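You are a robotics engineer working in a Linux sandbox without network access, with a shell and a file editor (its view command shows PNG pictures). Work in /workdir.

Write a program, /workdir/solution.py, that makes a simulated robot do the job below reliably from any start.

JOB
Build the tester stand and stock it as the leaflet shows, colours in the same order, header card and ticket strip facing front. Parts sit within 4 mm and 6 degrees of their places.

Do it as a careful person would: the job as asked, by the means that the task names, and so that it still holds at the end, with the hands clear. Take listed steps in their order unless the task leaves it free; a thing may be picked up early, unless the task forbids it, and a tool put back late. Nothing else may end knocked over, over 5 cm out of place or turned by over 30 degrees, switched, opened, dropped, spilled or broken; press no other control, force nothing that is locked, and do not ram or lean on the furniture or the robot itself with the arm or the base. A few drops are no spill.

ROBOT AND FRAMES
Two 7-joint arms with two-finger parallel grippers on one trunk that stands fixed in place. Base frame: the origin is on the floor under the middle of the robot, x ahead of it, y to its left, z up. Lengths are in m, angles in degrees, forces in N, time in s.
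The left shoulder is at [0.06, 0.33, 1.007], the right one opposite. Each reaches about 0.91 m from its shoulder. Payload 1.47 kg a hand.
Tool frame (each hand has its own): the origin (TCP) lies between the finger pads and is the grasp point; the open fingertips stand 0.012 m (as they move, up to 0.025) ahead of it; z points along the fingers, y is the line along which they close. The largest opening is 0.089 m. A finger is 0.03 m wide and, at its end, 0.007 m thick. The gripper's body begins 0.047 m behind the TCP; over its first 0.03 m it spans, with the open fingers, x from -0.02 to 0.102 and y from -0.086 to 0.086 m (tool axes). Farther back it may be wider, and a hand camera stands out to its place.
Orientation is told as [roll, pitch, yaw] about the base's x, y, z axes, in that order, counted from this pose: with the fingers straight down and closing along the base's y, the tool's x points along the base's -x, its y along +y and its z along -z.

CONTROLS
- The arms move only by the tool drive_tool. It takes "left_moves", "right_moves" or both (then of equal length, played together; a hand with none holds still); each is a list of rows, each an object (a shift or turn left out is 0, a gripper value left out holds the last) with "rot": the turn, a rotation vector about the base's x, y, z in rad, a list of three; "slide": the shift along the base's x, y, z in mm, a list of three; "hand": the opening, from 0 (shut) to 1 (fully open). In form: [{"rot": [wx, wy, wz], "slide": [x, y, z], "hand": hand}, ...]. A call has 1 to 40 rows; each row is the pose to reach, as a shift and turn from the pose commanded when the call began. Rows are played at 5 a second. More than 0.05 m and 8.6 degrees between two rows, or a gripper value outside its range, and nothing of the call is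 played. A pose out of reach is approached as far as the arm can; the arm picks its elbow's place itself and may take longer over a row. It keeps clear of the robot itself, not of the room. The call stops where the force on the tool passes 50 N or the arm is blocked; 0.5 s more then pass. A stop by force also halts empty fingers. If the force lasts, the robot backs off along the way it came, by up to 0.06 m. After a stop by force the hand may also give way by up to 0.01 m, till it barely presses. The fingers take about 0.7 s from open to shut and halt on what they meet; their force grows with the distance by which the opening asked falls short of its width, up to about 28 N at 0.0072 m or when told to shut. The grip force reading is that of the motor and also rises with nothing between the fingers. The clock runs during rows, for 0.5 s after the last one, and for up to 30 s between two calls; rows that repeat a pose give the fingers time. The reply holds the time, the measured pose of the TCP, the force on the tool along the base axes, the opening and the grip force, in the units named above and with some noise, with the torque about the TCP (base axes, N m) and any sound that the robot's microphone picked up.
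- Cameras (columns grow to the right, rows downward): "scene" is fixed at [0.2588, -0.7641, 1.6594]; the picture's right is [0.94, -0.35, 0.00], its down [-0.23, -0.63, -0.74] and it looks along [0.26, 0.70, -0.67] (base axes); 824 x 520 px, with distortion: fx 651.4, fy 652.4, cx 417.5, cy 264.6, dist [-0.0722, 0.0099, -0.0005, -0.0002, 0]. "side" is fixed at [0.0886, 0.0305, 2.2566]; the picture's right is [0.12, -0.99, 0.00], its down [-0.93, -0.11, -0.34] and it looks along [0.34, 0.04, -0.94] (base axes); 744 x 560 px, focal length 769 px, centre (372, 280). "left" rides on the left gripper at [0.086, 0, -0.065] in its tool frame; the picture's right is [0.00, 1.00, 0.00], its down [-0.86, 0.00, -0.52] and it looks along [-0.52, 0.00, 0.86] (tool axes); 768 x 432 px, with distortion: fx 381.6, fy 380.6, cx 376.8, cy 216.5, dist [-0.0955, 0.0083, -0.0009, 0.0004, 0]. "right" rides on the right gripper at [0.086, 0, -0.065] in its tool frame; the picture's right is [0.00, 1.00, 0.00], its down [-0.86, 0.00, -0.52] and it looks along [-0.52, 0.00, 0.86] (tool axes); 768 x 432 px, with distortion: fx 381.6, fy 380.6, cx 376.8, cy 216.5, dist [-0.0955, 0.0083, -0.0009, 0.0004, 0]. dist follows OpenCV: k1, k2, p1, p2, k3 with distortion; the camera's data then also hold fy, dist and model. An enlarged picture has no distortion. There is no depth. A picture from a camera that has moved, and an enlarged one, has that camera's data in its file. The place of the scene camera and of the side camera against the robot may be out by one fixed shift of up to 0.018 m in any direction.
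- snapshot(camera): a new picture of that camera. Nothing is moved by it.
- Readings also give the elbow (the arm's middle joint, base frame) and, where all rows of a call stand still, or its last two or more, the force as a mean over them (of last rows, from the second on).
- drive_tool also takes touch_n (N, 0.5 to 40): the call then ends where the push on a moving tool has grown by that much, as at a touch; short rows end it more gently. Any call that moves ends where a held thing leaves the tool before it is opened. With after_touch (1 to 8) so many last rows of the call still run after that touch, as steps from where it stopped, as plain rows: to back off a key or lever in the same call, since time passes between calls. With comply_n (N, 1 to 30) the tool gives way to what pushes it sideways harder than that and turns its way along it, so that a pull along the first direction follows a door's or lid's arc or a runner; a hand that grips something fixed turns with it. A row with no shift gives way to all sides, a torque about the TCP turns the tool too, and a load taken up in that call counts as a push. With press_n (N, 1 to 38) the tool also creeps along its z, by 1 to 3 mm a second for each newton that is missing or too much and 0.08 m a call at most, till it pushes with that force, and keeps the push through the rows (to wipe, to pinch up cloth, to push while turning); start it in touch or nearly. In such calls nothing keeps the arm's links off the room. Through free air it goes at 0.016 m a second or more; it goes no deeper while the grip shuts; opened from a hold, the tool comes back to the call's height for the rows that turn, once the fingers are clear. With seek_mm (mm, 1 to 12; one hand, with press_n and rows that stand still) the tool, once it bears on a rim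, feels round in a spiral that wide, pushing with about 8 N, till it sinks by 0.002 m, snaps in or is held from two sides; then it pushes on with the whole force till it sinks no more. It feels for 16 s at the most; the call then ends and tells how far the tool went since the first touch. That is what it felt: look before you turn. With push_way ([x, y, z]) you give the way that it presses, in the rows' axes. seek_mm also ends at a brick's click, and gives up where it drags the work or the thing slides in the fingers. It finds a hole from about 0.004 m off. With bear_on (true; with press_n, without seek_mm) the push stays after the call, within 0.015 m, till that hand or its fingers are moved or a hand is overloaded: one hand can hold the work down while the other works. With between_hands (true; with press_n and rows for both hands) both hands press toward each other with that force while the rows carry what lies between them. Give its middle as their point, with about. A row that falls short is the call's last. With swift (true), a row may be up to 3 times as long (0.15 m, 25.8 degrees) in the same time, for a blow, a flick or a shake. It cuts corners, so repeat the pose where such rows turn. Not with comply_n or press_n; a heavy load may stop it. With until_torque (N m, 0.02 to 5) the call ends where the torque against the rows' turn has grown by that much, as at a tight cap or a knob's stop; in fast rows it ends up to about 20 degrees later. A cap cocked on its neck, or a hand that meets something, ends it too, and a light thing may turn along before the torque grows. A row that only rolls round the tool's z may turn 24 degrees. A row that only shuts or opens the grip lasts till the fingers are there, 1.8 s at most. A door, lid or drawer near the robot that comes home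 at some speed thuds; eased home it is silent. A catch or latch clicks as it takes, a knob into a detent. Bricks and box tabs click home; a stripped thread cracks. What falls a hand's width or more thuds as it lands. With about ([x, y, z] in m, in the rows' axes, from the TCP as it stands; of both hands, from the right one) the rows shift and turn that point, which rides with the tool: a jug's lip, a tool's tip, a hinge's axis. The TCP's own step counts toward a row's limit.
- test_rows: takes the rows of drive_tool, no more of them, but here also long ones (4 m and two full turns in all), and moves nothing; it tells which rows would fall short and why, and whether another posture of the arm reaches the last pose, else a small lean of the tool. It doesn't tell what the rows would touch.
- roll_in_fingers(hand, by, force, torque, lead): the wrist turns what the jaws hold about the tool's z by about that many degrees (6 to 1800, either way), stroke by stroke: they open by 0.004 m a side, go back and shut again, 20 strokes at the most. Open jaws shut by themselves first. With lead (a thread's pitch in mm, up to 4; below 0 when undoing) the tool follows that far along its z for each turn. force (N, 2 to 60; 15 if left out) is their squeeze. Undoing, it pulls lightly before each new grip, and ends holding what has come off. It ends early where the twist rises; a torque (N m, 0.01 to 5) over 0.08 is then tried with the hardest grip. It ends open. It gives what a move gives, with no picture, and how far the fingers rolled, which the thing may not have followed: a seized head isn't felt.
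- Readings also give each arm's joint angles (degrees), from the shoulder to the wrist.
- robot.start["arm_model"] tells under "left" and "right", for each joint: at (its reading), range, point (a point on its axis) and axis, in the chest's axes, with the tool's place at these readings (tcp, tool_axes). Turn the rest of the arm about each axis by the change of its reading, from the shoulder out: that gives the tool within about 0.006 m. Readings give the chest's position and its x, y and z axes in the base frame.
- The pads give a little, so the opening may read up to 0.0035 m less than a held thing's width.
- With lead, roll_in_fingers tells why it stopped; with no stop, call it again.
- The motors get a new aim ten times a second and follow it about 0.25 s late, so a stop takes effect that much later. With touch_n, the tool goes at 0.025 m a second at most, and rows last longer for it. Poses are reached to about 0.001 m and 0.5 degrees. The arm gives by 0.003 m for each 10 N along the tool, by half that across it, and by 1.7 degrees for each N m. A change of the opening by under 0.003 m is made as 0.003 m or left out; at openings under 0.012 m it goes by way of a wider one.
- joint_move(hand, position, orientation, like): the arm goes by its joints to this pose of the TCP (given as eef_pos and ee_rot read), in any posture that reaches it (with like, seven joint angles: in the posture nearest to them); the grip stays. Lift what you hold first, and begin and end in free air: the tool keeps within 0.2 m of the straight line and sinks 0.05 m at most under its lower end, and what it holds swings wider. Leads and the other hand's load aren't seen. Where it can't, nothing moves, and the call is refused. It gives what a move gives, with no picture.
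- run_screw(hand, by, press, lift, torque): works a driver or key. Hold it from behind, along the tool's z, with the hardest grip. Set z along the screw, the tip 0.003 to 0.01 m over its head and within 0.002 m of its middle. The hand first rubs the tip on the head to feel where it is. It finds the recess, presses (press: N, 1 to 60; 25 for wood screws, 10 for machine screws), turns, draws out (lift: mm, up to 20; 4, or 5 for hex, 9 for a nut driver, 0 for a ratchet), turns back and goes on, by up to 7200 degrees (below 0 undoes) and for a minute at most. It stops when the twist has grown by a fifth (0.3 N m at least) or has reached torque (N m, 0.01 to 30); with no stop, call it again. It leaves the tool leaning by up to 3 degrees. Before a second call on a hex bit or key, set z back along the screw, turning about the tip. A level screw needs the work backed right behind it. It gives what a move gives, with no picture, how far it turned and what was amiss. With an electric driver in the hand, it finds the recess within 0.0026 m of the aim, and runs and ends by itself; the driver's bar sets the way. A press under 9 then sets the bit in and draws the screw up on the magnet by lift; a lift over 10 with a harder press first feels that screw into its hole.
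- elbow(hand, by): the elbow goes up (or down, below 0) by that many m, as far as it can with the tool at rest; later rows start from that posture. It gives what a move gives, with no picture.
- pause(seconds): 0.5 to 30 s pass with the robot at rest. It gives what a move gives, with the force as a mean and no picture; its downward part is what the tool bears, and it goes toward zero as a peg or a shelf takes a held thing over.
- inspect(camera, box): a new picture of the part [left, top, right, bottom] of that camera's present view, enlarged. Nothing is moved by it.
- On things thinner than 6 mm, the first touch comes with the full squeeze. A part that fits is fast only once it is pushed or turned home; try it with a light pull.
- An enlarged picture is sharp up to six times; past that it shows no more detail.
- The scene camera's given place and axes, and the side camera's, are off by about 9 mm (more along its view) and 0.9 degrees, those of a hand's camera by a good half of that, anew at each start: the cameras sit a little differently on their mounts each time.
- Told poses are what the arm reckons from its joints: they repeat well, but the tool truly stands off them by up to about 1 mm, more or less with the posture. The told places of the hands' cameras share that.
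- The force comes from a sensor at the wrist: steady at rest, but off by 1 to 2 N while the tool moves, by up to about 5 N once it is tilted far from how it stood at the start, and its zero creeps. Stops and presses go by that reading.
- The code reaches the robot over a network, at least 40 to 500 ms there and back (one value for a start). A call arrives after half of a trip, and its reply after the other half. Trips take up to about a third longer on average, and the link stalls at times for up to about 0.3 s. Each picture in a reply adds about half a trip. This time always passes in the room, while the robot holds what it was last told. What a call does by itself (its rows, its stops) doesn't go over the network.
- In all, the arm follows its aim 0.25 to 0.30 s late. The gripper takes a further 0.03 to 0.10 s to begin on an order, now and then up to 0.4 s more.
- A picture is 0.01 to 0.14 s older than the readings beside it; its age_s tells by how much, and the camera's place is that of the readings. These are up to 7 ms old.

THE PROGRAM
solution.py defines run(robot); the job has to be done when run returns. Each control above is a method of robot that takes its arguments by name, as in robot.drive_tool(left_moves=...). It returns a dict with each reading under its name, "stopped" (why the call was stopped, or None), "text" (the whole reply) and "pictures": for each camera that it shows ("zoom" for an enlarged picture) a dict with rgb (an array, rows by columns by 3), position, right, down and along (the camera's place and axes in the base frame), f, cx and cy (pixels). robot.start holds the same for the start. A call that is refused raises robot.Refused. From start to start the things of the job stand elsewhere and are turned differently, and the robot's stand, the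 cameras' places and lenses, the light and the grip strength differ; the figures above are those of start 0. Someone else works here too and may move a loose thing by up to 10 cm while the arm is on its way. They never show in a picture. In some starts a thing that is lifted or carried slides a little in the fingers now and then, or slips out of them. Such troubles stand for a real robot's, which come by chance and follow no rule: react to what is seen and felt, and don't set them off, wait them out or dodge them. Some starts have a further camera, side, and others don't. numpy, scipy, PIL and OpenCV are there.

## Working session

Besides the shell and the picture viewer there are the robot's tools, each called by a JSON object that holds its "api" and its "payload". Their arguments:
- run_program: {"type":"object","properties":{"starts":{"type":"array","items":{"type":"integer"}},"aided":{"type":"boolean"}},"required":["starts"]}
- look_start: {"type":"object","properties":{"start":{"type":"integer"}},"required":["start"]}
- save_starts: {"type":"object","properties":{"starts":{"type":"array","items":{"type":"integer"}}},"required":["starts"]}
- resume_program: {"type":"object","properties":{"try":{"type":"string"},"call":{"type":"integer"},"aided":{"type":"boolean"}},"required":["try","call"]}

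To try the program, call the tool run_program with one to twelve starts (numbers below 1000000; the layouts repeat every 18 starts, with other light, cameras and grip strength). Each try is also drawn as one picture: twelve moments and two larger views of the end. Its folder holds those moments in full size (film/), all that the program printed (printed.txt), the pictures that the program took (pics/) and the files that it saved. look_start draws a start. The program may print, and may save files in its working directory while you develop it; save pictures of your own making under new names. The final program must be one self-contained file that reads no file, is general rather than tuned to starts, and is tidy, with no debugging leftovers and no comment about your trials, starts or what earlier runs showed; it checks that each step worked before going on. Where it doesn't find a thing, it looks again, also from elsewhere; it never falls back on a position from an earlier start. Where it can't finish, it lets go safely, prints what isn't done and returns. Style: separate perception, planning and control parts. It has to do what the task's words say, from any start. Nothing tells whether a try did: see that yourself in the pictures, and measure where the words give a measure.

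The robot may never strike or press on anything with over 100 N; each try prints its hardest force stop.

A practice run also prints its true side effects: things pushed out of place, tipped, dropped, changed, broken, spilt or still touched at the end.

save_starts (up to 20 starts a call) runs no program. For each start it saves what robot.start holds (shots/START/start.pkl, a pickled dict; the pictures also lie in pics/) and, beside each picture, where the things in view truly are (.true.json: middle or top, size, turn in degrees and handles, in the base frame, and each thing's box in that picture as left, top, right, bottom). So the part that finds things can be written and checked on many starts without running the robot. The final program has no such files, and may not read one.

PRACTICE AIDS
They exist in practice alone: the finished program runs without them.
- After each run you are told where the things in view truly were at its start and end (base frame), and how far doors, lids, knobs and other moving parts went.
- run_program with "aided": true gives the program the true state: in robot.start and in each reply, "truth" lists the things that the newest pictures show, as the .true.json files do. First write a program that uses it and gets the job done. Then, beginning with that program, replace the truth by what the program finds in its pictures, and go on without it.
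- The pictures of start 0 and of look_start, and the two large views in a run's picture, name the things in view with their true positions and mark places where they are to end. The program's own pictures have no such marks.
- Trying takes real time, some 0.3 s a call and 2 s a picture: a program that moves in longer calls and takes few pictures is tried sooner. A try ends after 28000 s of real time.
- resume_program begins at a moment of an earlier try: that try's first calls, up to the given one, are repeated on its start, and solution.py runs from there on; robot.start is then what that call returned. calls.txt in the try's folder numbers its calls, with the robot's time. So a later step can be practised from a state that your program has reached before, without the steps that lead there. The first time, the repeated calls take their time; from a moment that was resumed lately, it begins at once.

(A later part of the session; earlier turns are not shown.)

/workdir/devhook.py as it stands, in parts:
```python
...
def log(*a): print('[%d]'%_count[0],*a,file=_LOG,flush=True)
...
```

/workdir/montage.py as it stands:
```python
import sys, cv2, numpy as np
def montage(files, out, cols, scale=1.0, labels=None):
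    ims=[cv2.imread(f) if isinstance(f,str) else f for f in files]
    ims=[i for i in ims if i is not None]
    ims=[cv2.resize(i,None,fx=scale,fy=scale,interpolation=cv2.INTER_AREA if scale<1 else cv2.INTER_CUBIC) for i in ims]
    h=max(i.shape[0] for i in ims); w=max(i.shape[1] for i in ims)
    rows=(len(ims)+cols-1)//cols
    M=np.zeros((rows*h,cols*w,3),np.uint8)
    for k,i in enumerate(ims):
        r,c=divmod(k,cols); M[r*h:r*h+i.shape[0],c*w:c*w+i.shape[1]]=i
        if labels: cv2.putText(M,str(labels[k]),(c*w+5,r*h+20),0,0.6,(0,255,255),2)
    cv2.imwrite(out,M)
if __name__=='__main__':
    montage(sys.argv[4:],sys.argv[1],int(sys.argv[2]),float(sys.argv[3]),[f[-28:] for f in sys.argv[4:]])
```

{"api": "run_program", "payload": {"starts": [0,1,2,3,4,5,6,7], "aided": true}}

```text
start 0: the program ran to its end; ended at 633 s after 327 calls; force stops 0; side effects: show balm blue on the floor; picture: runs/039_start0/film.png
truly, at the start (base frame, m): stand plinth middle [0.645, 0.16, 0.749], turned 31.0 degrees; stand side middle [0.744, 0.507, 0.8], turned -91.0 degrees; stand side middle [0.742, 0.375, 0.8], turned -91.0 degrees; riser block middle [0.551, 0.443, 0.76], turned -91.0 degrees; small-hole shelf middle [0.617, 0.442, 0.763], turned -91.0 degrees; large-hole shelf middle [0.689, 0.442, 0.763], turned -91.0 degrees; header card middle [0.781, 0.441, 0.784], turned -91.0 degrees; ticket strip middle [0.576, -0.125, 0.76], turned -90.0 degrees; red tester bottle middle [0.579, -0.289, 0.783], turned -32.0 degrees; red lip balm middle [0.634, -0.077, 0.78], turned -90.0 degrees; yellow tester bottle middle [0.696, -0.029, 0.789], turned -90.0 degrees; yellow lip balm middle [0.604, -0.242, 0.778], turned 13.0 degrees; green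 tester bottle middle [0.696, -0.221, 0.789], turned -90.0 degrees; green lip balm middle [0.634, -0.029, 0.78], turned -90.0 degrees; blue tester bottle middle [0.696, -0.077, 0.789], turned -90.0 degrees; blue lip balm middle [0.682, -0.283, 0.774], turned 51.0 degrees
truly, at the end (base frame, m): stand plinth middle [0.4, 0.089, 0.749], turned -89.0 degrees; stand side middle [0.407, -0.012, 0.802], turned 1.0 degrees; stand side middle [0.405, 0.192, 0.802], turned 1.0 degrees; riser block middle [0.423, 0.089, 0.768], turned -89.0 degrees; small-hole shelf middle [0.374, 0.089, 0.787], turned -89.0 degrees; large-hole shelf middle [0.422, 0.09, 0.821], turned -90.0 degrees; header card middle [0.78, 0.441, 0.784], turned -91.0 degrees; ticket strip middle [0.576, -0.125, 0.76], turned -90.0 degrees; red tester bottle middle [0.518, 0.09, 0.753], turned -85.0 degrees; red lip balm middle [0.494, -0.013, 0.75], turned 6.0 degrees; yellow tester bottle middle [0.686, 0.264, 0.753], turned 51.0 degrees; yellow lip balm middle [0.464, -0.114, 0.75], turned 79.0 degrees; green tester bottle middle [0.423, 0.09, 0.828], turned -57.0 degrees; green lip balm middle [0.662, -0.021, 0.768], turned -59.0 degrees; blue tester bottle middle [0.596, -0.014, 0.765], turned 164.0 degrees; blue lip balm middle [0.652, 0.07, 0.01], turned 85.0 degrees
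Not done: blue bottle, yellow bottle, red bottle, purple balm, blue balm, green balm, yellow balm, red balm, ticket strip, header card.

start 1: the program ran to its end; ended at 600 s after 317 calls; force stops 0; side effects: none; picture: runs/039_start1/film.png
truly, at the start (base frame, m): stand plinth middle [0.61, 0.063, 0.749], turned -76.0 degrees; stand side middle [0.732, 0.418, 0.8], turned -90.0 degrees; stand side middle [0.732, 0.286, 0.8], turned -90.0 degrees; riser block middle [0.54, 0.352, 0.76], turned -90.0 degrees; small-hole shelf middle [0.606, 0.352, 0.763], turned -90.0 degrees; large-hole shelf middle [0.678, 0.352, 0.763], turned -90.0 degrees; header card middle [0.769, 0.352, 0.784], turned -90.0 degrees; ticket strip middle [0.57, -0.219, 0.76], turned -89.0 degrees; red tester bottle middle [0.573, -0.306, 0.787], turned -89.0 degrees; red lip balm middle [0.627, -0.17, 0.78], turned -89.0 degrees; yellow tester bottle middle [0.689, -0.121, 0.789], turned -89.0 degrees; yellow lip balm middle [0.562, -0.383, 0.774], turned 73.0 degrees; green tester bottle middle [0.691, -0.313, 0.789], turned -89.0 degrees; green lip balm middle [0.627, -0.122, 0.78], turned -89.0 degrees; blue tester bottle middle [0.689, -0.169, 0.789], turned -89.0 degrees; blue lip balm middle [0.577, -0.115, 0.778], turned -22.0 degrees
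truly, at the end (base frame, m): stand plinth middle [0.401, 0.05, 0.749], turned -90.0 degrees; stand side middle [0.408, -0.051, 0.802], turned 1.0 degrees; stand side middle [0.406, 0.152, 0.802], turned 0.0 degrees; riser block middle [0.423, 0.05, 0.768], turned -89.0 degrees; small-hole shelf middle [0.375, 0.05, 0.787], turned -89.0 degrees; large-hole shelf middle [0.423, 0.05, 0.821], turned -90.0 degrees; header card middle [0.771, 0.354, 0.784], turned -90.0 degrees; ticket strip middle [0.57, -0.219, 0.76], turned -89.0 degrees; red tester bottle middle [0.605, 0.098, 0.753], turned -112.0 degrees; red lip balm middle [0.542, 0.0, 0.75], turned -21.0 degrees; yellow tester bottle middle [0.794, 0.089, 0.753], turned -145.0 degrees; yellow lip balm middle [0.492, -0.139, 0.75], turned 158.0 degrees; green tester bottle middle [0.423, 0.05, 0.828], turned -40.0 degrees; green lip balm middle [0.639, -0.144, 0.768], turned -154.0 degrees; blue tester bottle middle [0.588, -0.145, 0.757], turned -3.0 degrees; blue lip balm middle [0.554, -0.146, 0.754], turned -9.0 degrees
Not done: blue bottle, yellow bottle, red bottle, purple balm, blue balm, green balm, yellow balm, red balm, ticket strip, header card.

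start 2: the program ran to its end; ended at 809 s after 364 calls; force stops 0; side effects: none; picture: runs/039_start2/film.png
truly, at the start (base frame, m): stand plinth middle [0.623, -0.019, 0.749], turned 9.0 degrees; stand side middle [0.773, 0.312, 0.8], turned -89.0 degrees; stand side middle [0.775, 0.18, 0.8], turned -89.0 degrees; riser block middle [0.582, 0.242, 0.76], turned -89.0 degrees; small-hole shelf middle [0.648, 0.244, 0.763], turned -89.0 degrees; large-hole shelf middle [0.72, 0.245, 0.763], turned -89.0 degrees; header card middle [0.811, 0.247, 0.784], turned -89.0 degrees; ticket strip middle [0.626, -0.325, 0.76], turned -90.0 degrees; red tester bottle middle [0.746, -0.373, 0.789], turned -90.0 degrees; red lip balm middle [0.684, -0.277, 0.78], turned -90.0 degrees; yellow tester bottle middle [0.746, -0.229, 0.789], turned -90.0 degrees; yellow lip balm middle [0.65, -0.484, 0.774], turned -78.0 degrees; green tester bottle middle [0.703, -0.477, 0.783], turned -111.0 degrees; green lip balm middle [0.609, -0.424, 0.778], turned -3.0 degrees; blue tester bottle middle [0.746, -0.277, 0.789], turned -90.0 degrees; blue lip balm middle [0.651, -0.392, 0.778], turned -5.0 degrees
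truly, at the end (base frame, m): stand plinth middle [0.43, -0.039, 0.749], turned -90.0 degrees; stand side middle [0.436, 0.063, 0.802], turned 0.0 degrees; stand side middle [0.437, -0.141, 0.802], turned 0.0 degrees; riser block middle [0.453, -0.039, 0.768], turned -90.0 degrees; small-hole shelf middle [0.404, -0.039, 0.787], turned -90.0 degrees; large-hole shelf middle [0.452, -0.038, 0.821], turned -89.0 degrees; header card middle [0.812, 0.245, 0.784], turned -89.0 degrees; ticket strip middle [0.628, -0.325, 0.76], turned -90.0 degrees; red tester bottle middle [0.641, -0.227, 0.764], turned -103.0 degrees; red lip balm middle [0.492, -0.062, 0.792], turned -79.0 degrees; yellow tester bottle middle [0.611, -0.154, 0.753], turned -110.0 degrees; yellow lip balm middle [0.471, -0.534, 0.75], turned -126.0 degrees; green tester bottle middle [0.453, -0.038, 0.828], turned -54.0 degrees; green lip balm middle [0.392, -0.016, 0.8], turned 29.0 degrees; blue tester bottle middle [0.853, -0.024, 0.753], turned -180.0 degrees; blue lip balm middle [0.533, -0.291, 0.75], turned -127.0 degrees
Trouble: the high shelf slipped out of the fingers.
Not done: blue bottle, yellow bottle, red bottle, purple balm, blue balm, green balm, yellow balm, red balm, ticket strip, header card.

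start 3: the program ran to its end; ended at 649 s after 344 calls; force stops 0; side effects: none; picture: runs/039_start3/film.png
truly, at the start (base frame, m): stand plinth middle [0.569, 0.09, 0.749], turned 175.0 degrees; stand side middle [0.744, 0.414, 0.8], turned -89.0 degrees; stand side middle [0.746, 0.282, 0.8], turned -89.0 degrees; riser block middle [0.439, 0.319, 0.756], turned 74.0 degrees; small-hole shelf middle [0.619, 0.346, 0.763], turned -89.0 degrees; large-hole shelf middle [0.691, 0.347, 0.763], turned -89.0 degrees; header card middle [0.782, 0.348, 0.784], turned -89.0 degrees; ticket strip middle [0.576, -0.225, 0.76], turned -90.0 degrees; red tester bottle middle [0.696, -0.273, 0.789], turned -90.0 degrees; red lip balm middle [0.634, -0.177, 0.78], turned -90.0 degrees; yellow tester bottle middle [0.696, -0.129, 0.789], turned -90.0 degrees; yellow lip balm middle [0.572, -0.319, 0.778], turned 35.0 degrees; green tester bottle middle [0.696, -0.321, 0.789], turned -90.0 degrees; green lip balm middle [0.593, -0.381, 0.774], turned -50.0 degrees; blue tester bottle middle [0.644, -0.373, 0.783], turned 99.0 degrees; blue lip balm middle [0.595, -0.119, 0.778], turned -155.0 degrees
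truly, at the end (base frame, m): stand plinth middle [0.401, 0.04, 0.749], turned -90.0 degrees; stand side middle [0.406, -0.062, 0.802], turned 0.0 degrees; stand side middle [0.407, 0.142, 0.802], turned 0.0 degrees; riser block middle [0.423, 0.04, 0.768], turned 90.0 degrees; small-hole shelf middle [0.375, 0.04, 0.787], turned -90.0 degrees; large-hole shelf middle [0.423, 0.04, 0.821], turned -90.0 degrees; header card middle [0.783, 0.349, 0.784], turned -89.0 degrees; ticket strip middle [0.578, -0.225, 0.76], turned -90.0 degrees; red tester bottle middle [0.696, -0.273, 0.789], turned -83.0 degrees; red lip balm middle [0.513, 0.059, 0.75], turned -21.0 degrees; yellow tester bottle middle [0.572, -0.006, 0.753], turned -154.0 degrees; yellow lip balm middle [0.486, -0.197, 0.75], turned -71.0 degrees; green tester bottle middle [0.422, 0.04, 0.828], turned -65.0 degrees; green lip balm middle [0.481, -0.073, 0.768], turned -81.0 degrees; blue tester bottle middle [0.461, -0.003, 0.771], turned 179.0 degrees; blue lip balm middle [0.404, -0.012, 0.858], turned -133.0 degrees
Not done: blue bottle, yellow bottle, red bottle, purple balm, blue balm, green balm, yellow balm, red balm, ticket strip, header card.

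start 4: the program ran to its end; ended at 640 s after 329 calls; force stops 0; side effects: none; picture: runs/039_start4/film.png
truly, at the start (base frame, m): stand plinth middle [0.616, 0.059, 0.749], turned -2.0 degrees; stand side middle [0.732, 0.418, 0.8], turned -90.0 degrees; stand side middle [0.732, 0.286, 0.8], turned -90.0 degrees; riser block middle [0.415, 0.393, 0.756], turned 114.0 degrees; small-hole shelf middle [0.606, 0.352, 0.763], turned -90.0 degrees; large-hole shelf middle [0.678, 0.352, 0.763], turned -90.0 degrees; header card middle [0.769, 0.352, 0.784], turned -90.0 degrees; ticket strip middle [0.576, -0.225, 0.76], turned -90.0 degrees; red tester bottle middle [0.696, -0.273, 0.789], turned -90.0 degrees; red lip balm middle [0.582, -0.13, 0.778], turned -69.0 degrees; yellow tester bottle middle [0.696, -0.129, 0.789], turned -90.0 degrees; yellow lip balm middle [0.561, -0.341, 0.778], turned -46.0 degrees; green tester bottle middle [0.696, -0.321, 0.789], turned -90.0 degrees; green lip balm middle [0.634, -0.129, 0.78], turned -90.0 degrees; blue tester bottle middle [0.696, -0.177, 0.789], turned -90.0 degrees; blue lip balm middle [0.712, -0.385, 0.774], turned 52.0 degrees
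truly, at the end (base frame, m): stand plinth middle [0.401, 0.048, 0.749], turned -90.0 degrees; stand side middle [0.408, -0.055, 0.802], turned 0.0 degrees; stand side middle [0.407, 0.149, 0.802], turned 0.0 degrees; riser block middle [0.424, 0.047, 0.768], turned 90.0 degrees; small-hole shelf middle [0.376, 0.047, 0.787], turned -90.0 degrees; large-hole shelf middle [0.424, 0.047, 0.821], turned -90.0 degrees; header card middle [0.771, 0.352, 0.784], turned -90.0 degrees; ticket strip middle [0.578, -0.225, 0.76], turned -90.0 degrees; red tester bottle middle [0.613, 0.081, 0.753], turned -160.0 degrees; red lip balm middle [0.556, -0.154, 0.754], turned 0.0 degrees; yellow tester bottle middle [0.634, 0.128, 0.753], turned 30.0 degrees; yellow lip balm middle [0.44, -0.187, 0.75], turned -86.0 degrees; green tester bottle middle [0.424, 0.048, 0.828], turned -54.0 degrees; green lip balm middle [0.604, -0.172, 0.754], turned -178.0 degrees; blue tester bottle middle [0.497, -0.076, 0.753], turned -76.0 degrees; blue lip balm middle [0.379, -0.102, 0.75], turned 94.0 degrees
Not done: blue bottle, yellow bottle, red bottle, purple balm, blue balm, green balm, yellow balm, red balm, ticket strip, header card.

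start 5: the program ran to its end; ended at 710 s after 335 calls; force stops 0; side effects: none; picture: runs/039_start5/film.png
truly, at the start (base frame, m): stand plinth middle [0.692, 0.007, 0.749], turned -165.0 degrees; stand side middle [0.784, 0.36, 0.8], turned -87.0 degrees; stand side middle [0.792, 0.229, 0.8], turned -87.0 degrees; riser block middle [0.596, 0.283, 0.76], turned -87.0 degrees; small-hole shelf middle [0.662, 0.287, 0.763], turned -87.0 degrees; large-hole shelf middle [0.734, 0.291, 0.763], turned -87.0 degrees; header card middle [0.825, 0.297, 0.784], turned -87.0 degrees; ticket strip middle [0.626, -0.275, 0.76], turned -90.0 degrees; red tester bottle middle [0.746, -0.323, 0.789], turned -90.0 degrees; red lip balm middle [0.655, -0.19, 0.778], turned -70.0 degrees; yellow tester bottle middle [0.746, -0.179, 0.789], turned -90.0 degrees; yellow lip balm middle [0.621, -0.373, 0.778], turned 114.0 degrees; green tester bottle middle [0.655, -0.436, 0.783], turned 83.0 degrees; green lip balm middle [0.606, -0.164, 0.778], turned -21.0 degrees; blue tester bottle middle [0.746, -0.227, 0.789], turned -90.0 degrees; blue lip balm middle [0.708, -0.433, 0.774], turned -97.0 degrees
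truly, at the end (base frame, m): stand plinth middle [0.431, 0.012, 0.749], turned -90.0 degrees; stand side middle [0.437, -0.091, 0.802], turned 0.0 degrees; stand side middle [0.438, 0.114, 0.802], turned 0.0 degrees; riser block middle [0.454, 0.012, 0.768], turned -90.0 degrees; small-hole shelf middle [0.405, 0.013, 0.787], turned -90.0 degrees; large-hole shelf middle [0.454, 0.012, 0.821], turned -90.0 degrees; header card middle [0.823, 0.295, 0.784], turned -87.0 degrees; ticket strip middle [0.626, -0.275, 0.76], turned -90.0 degrees; red tester bottle middle [0.604, 0.119, 0.753], turned -109.0 degrees; red lip balm middle [0.542, -0.131, 0.75], turned -15.0 degrees; yellow tester bottle middle [0.552, -0.033, 0.783], turned -63.0 degrees; yellow lip balm middle [0.532, -0.014, 0.75], turned -11.0 degrees; green tester bottle middle [0.454, 0.012, 0.828], turned 138.0 degrees; green lip balm middle [0.499, -0.135, 0.75], turned -25.0 degrees; blue tester bottle middle [0.592, -0.099, 0.753], turned 178.0 degrees; blue lip balm middle [0.545, -0.258, 0.75], turned -87.0 degrees
Not done: blue bottle, yellow bottle, red bottle, purple balm, blue balm, green balm, yellow balm, red balm, ticket strip, header card.

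start 6: the program ran to its end; ended at 737 s after 332 calls; force stops 0; side effects: none; picture: runs/039_start6/film.png
truly, at the start (base frame, m): stand plinth middle [0.571, 0.157, 0.749], turned -147.0 degrees; stand side middle [0.732, 0.518, 0.8], turned -90.0 degrees; stand side middle [0.732, 0.386, 0.8], turned -90.0 degrees; riser block middle [0.54, 0.452, 0.76], turned -90.0 degrees; small-hole shelf middle [0.606, 0.452, 0.763], turned -90.0 degrees; large-hole shelf middle [0.678, 0.452, 0.763], turned -90.0 degrees; header card middle [0.769, 0.452, 0.784], turned -90.0 degrees; ticket strip middle [0.576, -0.125, 0.76], turned -90.0 degrees; red tester bottle middle [0.696, -0.173, 0.789], turned -90.0 degrees; red lip balm middle [0.561, -0.238, 0.778], turned 7.0 degrees; yellow tester bottle middle [0.696, -0.029, 0.789], turned -90.0 degrees; yellow lip balm middle [0.634, -0.221, 0.78], turned -90.0 degrees; green tester bottle middle [0.696, -0.125, 0.789], turned -141.0 degrees; green lip balm middle [0.634, -0.029, 0.78], turned -90.0 degrees; blue tester bottle middle [0.696, -0.077, 0.789], turned -90.0 degrees; blue lip balm middle [0.66, -0.284, 0.774], turned 162.0 degrees
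truly, at the end (base frame, m): stand plinth middle [0.4, 0.09, 0.749], turned -91.0 degrees; stand side middle [0.407, 0.193, 0.802], turned -1.0 degrees; stand side middle [0.405, -0.012, 0.802], turned -1.0 degrees; riser block middle [0.422, 0.09, 0.768], turned -91.0 degrees; small-hole shelf middle [0.375, 0.092, 0.787], turned -91.0 degrees; large-hole shelf middle [0.422, 0.09, 0.821], turned -90.0 degrees; header card middle [0.769, 0.45, 0.784], turned -91.0 degrees; ticket strip middle [0.574, -0.125, 0.76], turned -90.0 degrees; red tester bottle middle [0.647, -0.053, 0.771], turned 167.0 degrees; red lip balm middle [0.457, -0.148, 0.75], turned -51.0 degrees; yellow tester bottle middle [0.375, 0.164, 0.813], turned -167.0 degrees; yellow lip balm middle [0.697, -0.129, 0.768], turned 156.0 degrees; green tester bottle middle [0.423, 0.091, 0.828], turned -119.0 degrees; green lip balm middle [0.627, -0.021, 0.781], turned -89.0 degrees; blue tester bottle middle [0.573, -0.017, 0.787], turned -88.0 degrees; blue lip balm middle [0.517, -0.116, 0.75], turned 147.0 degrees
Not done: blue bottle, yellow bottle, red bottle, purple balm, blue balm, green balm, yellow balm, red balm, ticket strip, header card.

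start 7: the program ran to its end; ended at 638 s after 311 calls; force stops 0; side effects: none; picture: runs/039_start7/film.png
truly, at the start (base frame, m): stand plinth middle [0.56, 0.068, 0.749], turned -137.0 degrees; stand side middle [0.736, 0.42, 0.8], turned -91.0 degrees; stand side middle [0.733, 0.288, 0.8], turned -91.0 degrees; riser block middle [0.542, 0.358, 0.76], turned -91.0 degrees; small-hole shelf middle [0.608, 0.356, 0.763], turned -91.0 degrees; large-hole shelf middle [0.68, 0.355, 0.763], turned -91.0 degrees; header card middle [0.772, 0.353, 0.784], turned -91.0 degrees; ticket strip middle [0.576, -0.225, 0.76], turned -90.0 degrees; red tester bottle middle [0.688, -0.391, 0.783], turned 53.0 degrees; red lip balm middle [0.566, -0.12, 0.778], turned -46.0 degrees; yellow tester bottle middle [0.696, -0.129, 0.789], turned -90.0 degrees; yellow lip balm middle [0.618, -0.389, 0.774], turned 123.0 degrees; green tester bottle middle [0.696, -0.321, 0.789], turned -90.0 degrees; green lip balm middle [0.698, -0.269, 0.78], turned 98.0 degrees; blue tester bottle middle [0.696, -0.177, 0.789], turned -90.0 degrees; blue lip balm middle [0.605, -0.246, 0.778], turned -140.0 degrees
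truly, at the end (base frame, m): stand plinth middle [0.399, 0.061, 0.749], turned -91.0 degrees; stand side middle [0.404, -0.041, 0.802], turned -1.0 degrees; stand side middle [0.407, 0.163, 0.802], turned -1.0 degrees; riser block middle [0.422, 0.06, 0.768], turned -91.0 degrees; small-hole shelf middle [0.373, 0.061, 0.787], turned -91.0 degrees; large-hole shelf middle [0.42, 0.06, 0.821], turned -91.0 degrees; header card middle [0.771, 0.352, 0.784], turned -91.0 degrees; ticket strip middle [0.574, -0.225, 0.76], turned -90.0 degrees; red tester bottle middle [0.593, -0.232, 0.757], turned 9.0 degrees; red lip balm middle [0.506, 0.167, 0.75], turned 102.0 degrees; yellow tester bottle middle [0.699, 0.2, 0.753], turned 80.0 degrees; yellow lip balm middle [0.564, -0.425, 0.75], turned 123.0 degrees; green tester bottle middle [0.419, 0.061, 0.828], turned -33.0 degrees; green lip balm middle [0.832, -0.188, 0.75], turned 48.0 degrees; blue tester bottle middle [0.572, -0.138, 0.764], turned -178.0 degrees; blue lip balm middle [0.581, -0.315, 0.754], turned 155.0 degrees
Not done: purple bottle, blue bottle, yellow bottle, red bottle, purple balm, blue balm, green balm, yellow balm, red balm, ticket strip, header card.
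```

```bash
cd /workdir && for s in 40 14; do echo step $s; grep -H "DROP.*step $s" runs/039_start*/log.txt | sed -E 's/runs.039_start([0-9]+).log.txt:\[[0-9]+\] DROP/\1/; s/step [0-9]+ //; s/\. +/ /g; s/\.\]/]/g; s/ +/ /g' ; done; grep -h "TROUBLE" runs/039_start*/log.txt | sed 's/.*TROUBLE//' | cut -c1-50 | sort | uniq -c | sort -rn | head
```

```text
step 40
0 blue bottle v 190 at [ 191 -119 126] -> [596 -13 765] d 17 tilt 78
0 yellow bottle v 192 at [118 -26 138] -> [686 264 753] d 261 tilt 90
0 red bottle v 200 at [ 48 -4 149] -> [518 81 753] d 71 tilt 90
1 blue bottle v 181 at [ 171 -137 129] -> [ 589 -145 757] d 60 tilt 90
1 yellow bottle v 189 at [170 -78 129] -> [794 89 753] d 252 tilt 90
2 blue bottle v 199 at [ 55 -58 151] -> [853 -24 753] d 376 tilt 90
2 red bottle v 193 at [ 221 -208 122] -> [ 641 -227 764] d 22 tilt 81
2 blue balm v 184 at [ 132 -237 124] -> [ 533 -291 750] d 32 tilt 90
3 green balm v 199 at [ 66 -176 139] -> [481 -73 768] d 64 tilt 89
3 red balm v 196 at [ 80 -44 142] -> [513 59 750] d 71 tilt 90
4 yellow bottle v 194 at [113 -35 140] -> [609 114 753] d 140 tilt 90
4 red bottle v 185 at [127 -79 137] -> [613 81 753] d 143 tilt 90
4 blue balm v 186 at [ 95 -179 142] -> [ 379 -102 750] d 121 tilt 90
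4 green balm v 198 at [ 169 -132 120] -> [ 604 -172 754] d 93 tilt 90
4 yellow balm v 193 at [ 83 -212 144] -> [ 440 -187 750] d 48 tilt 90
5 blue bottle v 196 at [ 180 -150 129] -> [592 -99 753] d 43 tilt 90
5 yellow bottle v 181 at [105 -33 141] -> [552 -33 783] d 20 tilt 0
6 blue bottle v 192 at [ 160 -102 131] -> [573 -17 787] d 16 tilt 0
6 blue balm v 185 at [ 142 -233 132] -> [ 497 -103 750] d 59 tilt 90
6 red balm v 184 at [ 69 -128 145] -> [ 457 -148 750] d 110 tilt 90
7 blue bottle v 182 at [ 191 -174 228] -> [ 572 -138 764] d 31 tilt 80
step 14
0 purple balm v 70 at [ 130 -267 124] -> None
0 blue balm v 69 at [-26 -37 156] -> [652 70 10] d 279 tilt 90
0 yellow balm v 70 at [ 130 -213 142] -> [ 464 -114 750] d 66 tilt 90
0 red balm v 68 at [ 84 -29 142] -> [494 -13 750] d 75 tilt 90
1 red bottle v 69 at [ 90 -123 133] -> [538 -73 753] d 47 tilt 90
1 purple balm v 68 at [-24 -73 156] -> None
1 yellow balm v 68 at [ 65 -193 144] -> [ 492 -139 750] d 26 tilt 90
1 red balm v 69 at [118 -95 137] -> [542 0 750] d 50 tilt 90
2 yellow bottle v 68 at [ 233 -131 120] -> [ 611 -154 753] d 54 tilt 90
2 purple balm v 69 at [ 173 -335 115] -> None
2 green balm v 68 at [-25 0 156] -> [392 -16 800] d 26 tilt 90
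2 yellow balm v 69 at [ 177 -359 135] -> [ 471 -534 750] d 192 tilt 90
2 red balm v 70 at [ 59 -21 146] -> [492 -62 792] d 5 tilt 0
3 blue bottle v 69 at [ 50 -84 151] -> [461 -3 771] d 42 tilt 90
3 yellow bottle v 69 at [187 -86 127] -> [572 -6 753] d 43 tilt 90
3 purple balm v 69 at [ 65 -156 139] -> None
3 blue balm v 67 at [ -2 -49 154] -> [404 -12 858] d 6 tilt 0
3 yellow balm v 69 at [ 117 -248 141] -> [ 486 -197 750] d 34 tilt 90
4 blue bottle v 70 at [ 147 -123 133] -> [503 -90 753] d 47 tilt 90
4 purple balm v 69 at [-25 -73 156] -> None
5 red bottle v 70 at [ 64 15 149] -> [604 119 753] d 143 tilt 90
5 purple balm v 69 at [ 143 -232 127] -> None
5 blue balm v 69 at [ 64 -158 144] -> [ 539 -204 750] d 73 tilt 90
5 green balm v 67 at [ 115 -123 141] -> [ 499 -135 750] d 52 tilt 90
5 yellow balm v 70 at [ 31 -76 151] -> [532 -14 750] d 85 tilt 90
5 red balm v 69 at [122 -90 134] -> [ 542 -131 750] d 55 tilt 90
6 yellow bottle v 70 at [ 23 36 156] -> [375 164 813] d 61 tilt 179
6 red bottle v 68 at [ 236 -190 117] -> [647 -53 771] d 48 tilt 90
6 purple balm v 68 at [ 23 -137 147] -> None
6 yellow balm v 68 at [ 178 -235 130] -> [ 697 -129 768] d 122 tilt 90
7 yellow bottle v 69 at [118 -42 139] -> [699 200 753] d 258 tilt 90
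7 red bottle v 70 at [ 213 -302 221] -> [ 593 -232 757] d 21 tilt 90
7 purple balm v 69 at [ -2 -105 151] -> None
      4  the green balm is not where it was
      2  the red balm is not where it was
      2  the blue balm is not where it was
      1  the red bottle slipped out of the fingers
      1  the purple bottle slipped out of the fingers
      1  the high shelf slipped out of the fingers
      1  drive_tool was refused: the rows must be a list o
```

```bash
cd /workdir && python3 - <<'E'
import glob,re,collections
import numpy as np
st=collections.defaultdict(list); offs=collections.defaultdict(list)
for f in sorted(glob.glob('runs/02[6-9]_*/log.txt')+glob.glob('runs/03*/log.txt')):
    cur=None;n=0
    for l in open(f):
        m=re.search(r'SEAT (.*) (left|right) w',l)
        if m: cur=m[1]; n=0
        if '  lined' in l: n+=1
        m=re.search(r'settled (.*) (True|False) m(\S+) off \[(.*)\|(.*)\] home (\w+)',l)
        if m and m[1]==cur:
            k=cur.split()[-1] if 'b' in cur.split()[-1] else cur
            st[k].append(n); offs[k].append([float(x) for x in (m[4]+' '+m[5]).split()]); cur=None
for k,v in st.items():
    o=np.array(offs[k])
    print(k.ljust(13),len(v),dict(sorted(collections.Counter(v).items())),'x sd %.2f max %.1f'%(o[:,0].std(),abs(o[:,0]).max()),'y sd %.2f'%o[:,1].std(),'lean(y) sd %.2f max %.1f'%(o[:,4].std(),abs(o[:,4]).max()))
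E
cat src/10_geometry.py | head -120; sed -n '/^class Body/,$p' src/20_shapes.py
```

```text
riser         70 {1: 53, 2: 13, 3: 2, 4: 1, 5: 1} x sd 0.30 max 0.7 y sd 0.28 lean(y) sd 0.04 max 0.1
right side    70 {1: 70} x sd 0.25 max 0.7 y sd 0.31 lean(y) sd 0.10 max 0.2
left side     70 {1: 70} x sd 0.24 max 0.6 y sd 0.25 lean(y) sd 0.14 max 0.4
low shelf     70 {1: 70} x sd 0.44 max 1.6 y sd 0.37 lean(y) sd 0.10 max 0.4
high shelf    70 {1: 70} x sd 0.39 max 1.3 y sd 0.34 lean(y) sd 0.08 max 0.2
bottle        325 {1: 325} x sd 0.56 max 1.7 y sd 0.52 lean(y) sd 0.38 max 1.6
balm          303 {1: 303} x sd 0.53 max 1.8 y sd 0.54 lean(y) sd 0.24 max 1.5
ticket strip  57 {1: 55, 3: 1, 5: 1} x sd 0.41 max 1.2 y sd 0.69 lean(y) sd 0.95 max 2.6
header card   56 {1: 54, 2: 2} x sd 0.52 max 1.1 y sd 0.33 lean(y) sd 0.15 max 0.6
# ======================================================================================
# Geometry (all lengths in mm, poses as 4 x 4 matrices)
# ======================================================================================

X, Y, Z = np.eye(3)


def unit(v):
    v = np.asarray(v, float)
    return v / np.maximum(np.linalg.norm(v, axis=-1, keepdims=True), 1e-12)


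def frame(rotation=np.eye(3), origin=(0, 0, 0)):
    pose = np.eye(4)
    pose[:3, :3], pose[:3, 3] = rotation, origin
    return pose


def shift(x=0.0, y=0.0, z=0.0):
    return frame(origin=(x, y, z))


def turn(axis, degrees):
    return frame(Rotation.from_rotvec(np.radians(degrees) * unit(axis)).as_matrix())


def flat(x, y, z, yaw):
    """An upright pose at this place."""
    return shift(x, y, z) @ turn(Z, yaw)


def inverse(pose):
    return np.linalg.inv(pose)


def carry(pose, points):
    return np.asarray(points, float) @ pose[:3, :3].T + pose[:3, 3]


def twisted(pose, slide, rotvec, centre):
    """The pose after a turn about a point and a shift, both given in base axes."""
    rotation = Rotation.from_rotvec(rotvec).as_matrix()
    return frame(rotation, centre - rotation @ centre + slide) @ pose


def rotvec_between(start, goal):
    return Rotation.from_matrix(goal[:3, :3] @ start[:3, :3].T).as_rotvec()


def angle_between(start, goal):
    return np.degrees(np.linalg.norm(rotvec_between(start, goal)))


def distance(a, b):
    return np.linalg.norm(a[:3, 3] - b[:3, 3])


def between(start, goal, share):
    return twisted(start, share * (goal[:3, 3] - start[:3, 3]), share * rotvec_between(start, goal), start[:3, 3])


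def nearest_on(poses, pose):
    """The pose on a line of poses that is nearest to this one."""
    line = [between(a, b, share) for a, b in zip(poses, poses[1:]) for share in np.linspace(0, 1, 12)]
    return min(line, key=lambda other: distance(other, pose))


def yaw_of(pose):
    return np.degrees(np.arctan2(pose[1, 0], pose[0, 0]))


def tilt_of(pose):
    return np.degrees(np.arccos(np.clip(pose[2, 2], -1, 1)))


def wrap(degrees, period=360.0):
    return (degrees + period / 2) % period - period / 2


def ring(count):
    angles = np.linspace(0, 2 * np.pi, count, endpoint=False)
    return np.stack([np.cos(angles), np.sin(angles), 0 * angles], 1)


def spots(low, high, pitch):
    """The middles of equal stretches, about a pitch long, from low to high."""
    return np.linspace(low, high, 2 * max(1, round((high - low) / pitch)) + 1)[1::2]


class Body:
    """A shape at a pose."""

    def __init__(self, name, shape, pose):
        self.name, self.shape, self.pose = name, shape, pose

    def at(self, pose):
        return Body(self.name, self.shape, pose)

    def corners(self):
        return carry(self.pose, self.shape.corners)

    def middle(self):
        return carry(self.pose, self.shape.middle)

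    def top(self):
        return self.corners()[:, 2].max()

    def gap_to(self, others, enough=15.0):
        """The least distance to any of the others (below 0 if they overlap), as far as it is under enough."""
        gap, middle = enough, self.middle()
        for other in others:
            if np.linalg.norm(other.middle() - middle) < self.shape.radius + other.shape.radius + gap:
                for solid, wired in ((self, other), (other, self)):
                    points = carry(inverse(solid.pose) @ wired.pose, wired.shape.wires)
                    corners = solid.shape.corners
                    points = points[((points > corners.min(0) - enough) & (points < corners.max(0) + enough)).all(1)]
                    if len(points):
                        gap = min(gap, solid.shape.gap_to(points).min())
        return gap


def free_lengths(eye, sights, bodies, margin):
    """How far these sight lines (unit vectors) run from the eye before they meet one of the bodies."""
    lengths = np.full(len(sights), np.inf)
    for body in bodies:
        offset = body.middle() - eye
        near = offset @ offset - np.maximum(sights @ offset, 0) ** 2 < (body.shape.radius + 3) ** 2
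        if near.any():
            back = inverse(body.pose)
            hits = body.shape.first_hits(carry(back, eye), sights[near] @ back[:3, :3].T, margin)
            lengths[near] = np.minimum(lengths[near], hits)
    return lengths


def unhidden(eye, points, bodies, margin=1.5):
    """Which of the points are seen from the eye, past the bodies."""
    return free_lengths(eye, unit(points - eye), bodies, margin) >= np.linalg.norm(points - eye, axis=1)
```

```bash
cd /workdir && python3 - <<'E'
import cv2,numpy as np
from montage import montage
d='runs/037_start633948/pics/'
N=['126_left','127_zoom','140_left','145_left','151_left','164_left']
ims=[cv2.imread(d+n+'.png') for n in N]
ims=[cv2.resize(i,None,fx=min(400/i.shape[0],640/i.shape[1]),fy=min(400/i.shape[0],640/i.shape[1]),interpolation=cv2.INTER_AREA) for i in ims]
montage(ims,'view/a.png',3,1.0,[int(n[:3]) for n in N])
E
```

```text
(no output)
```

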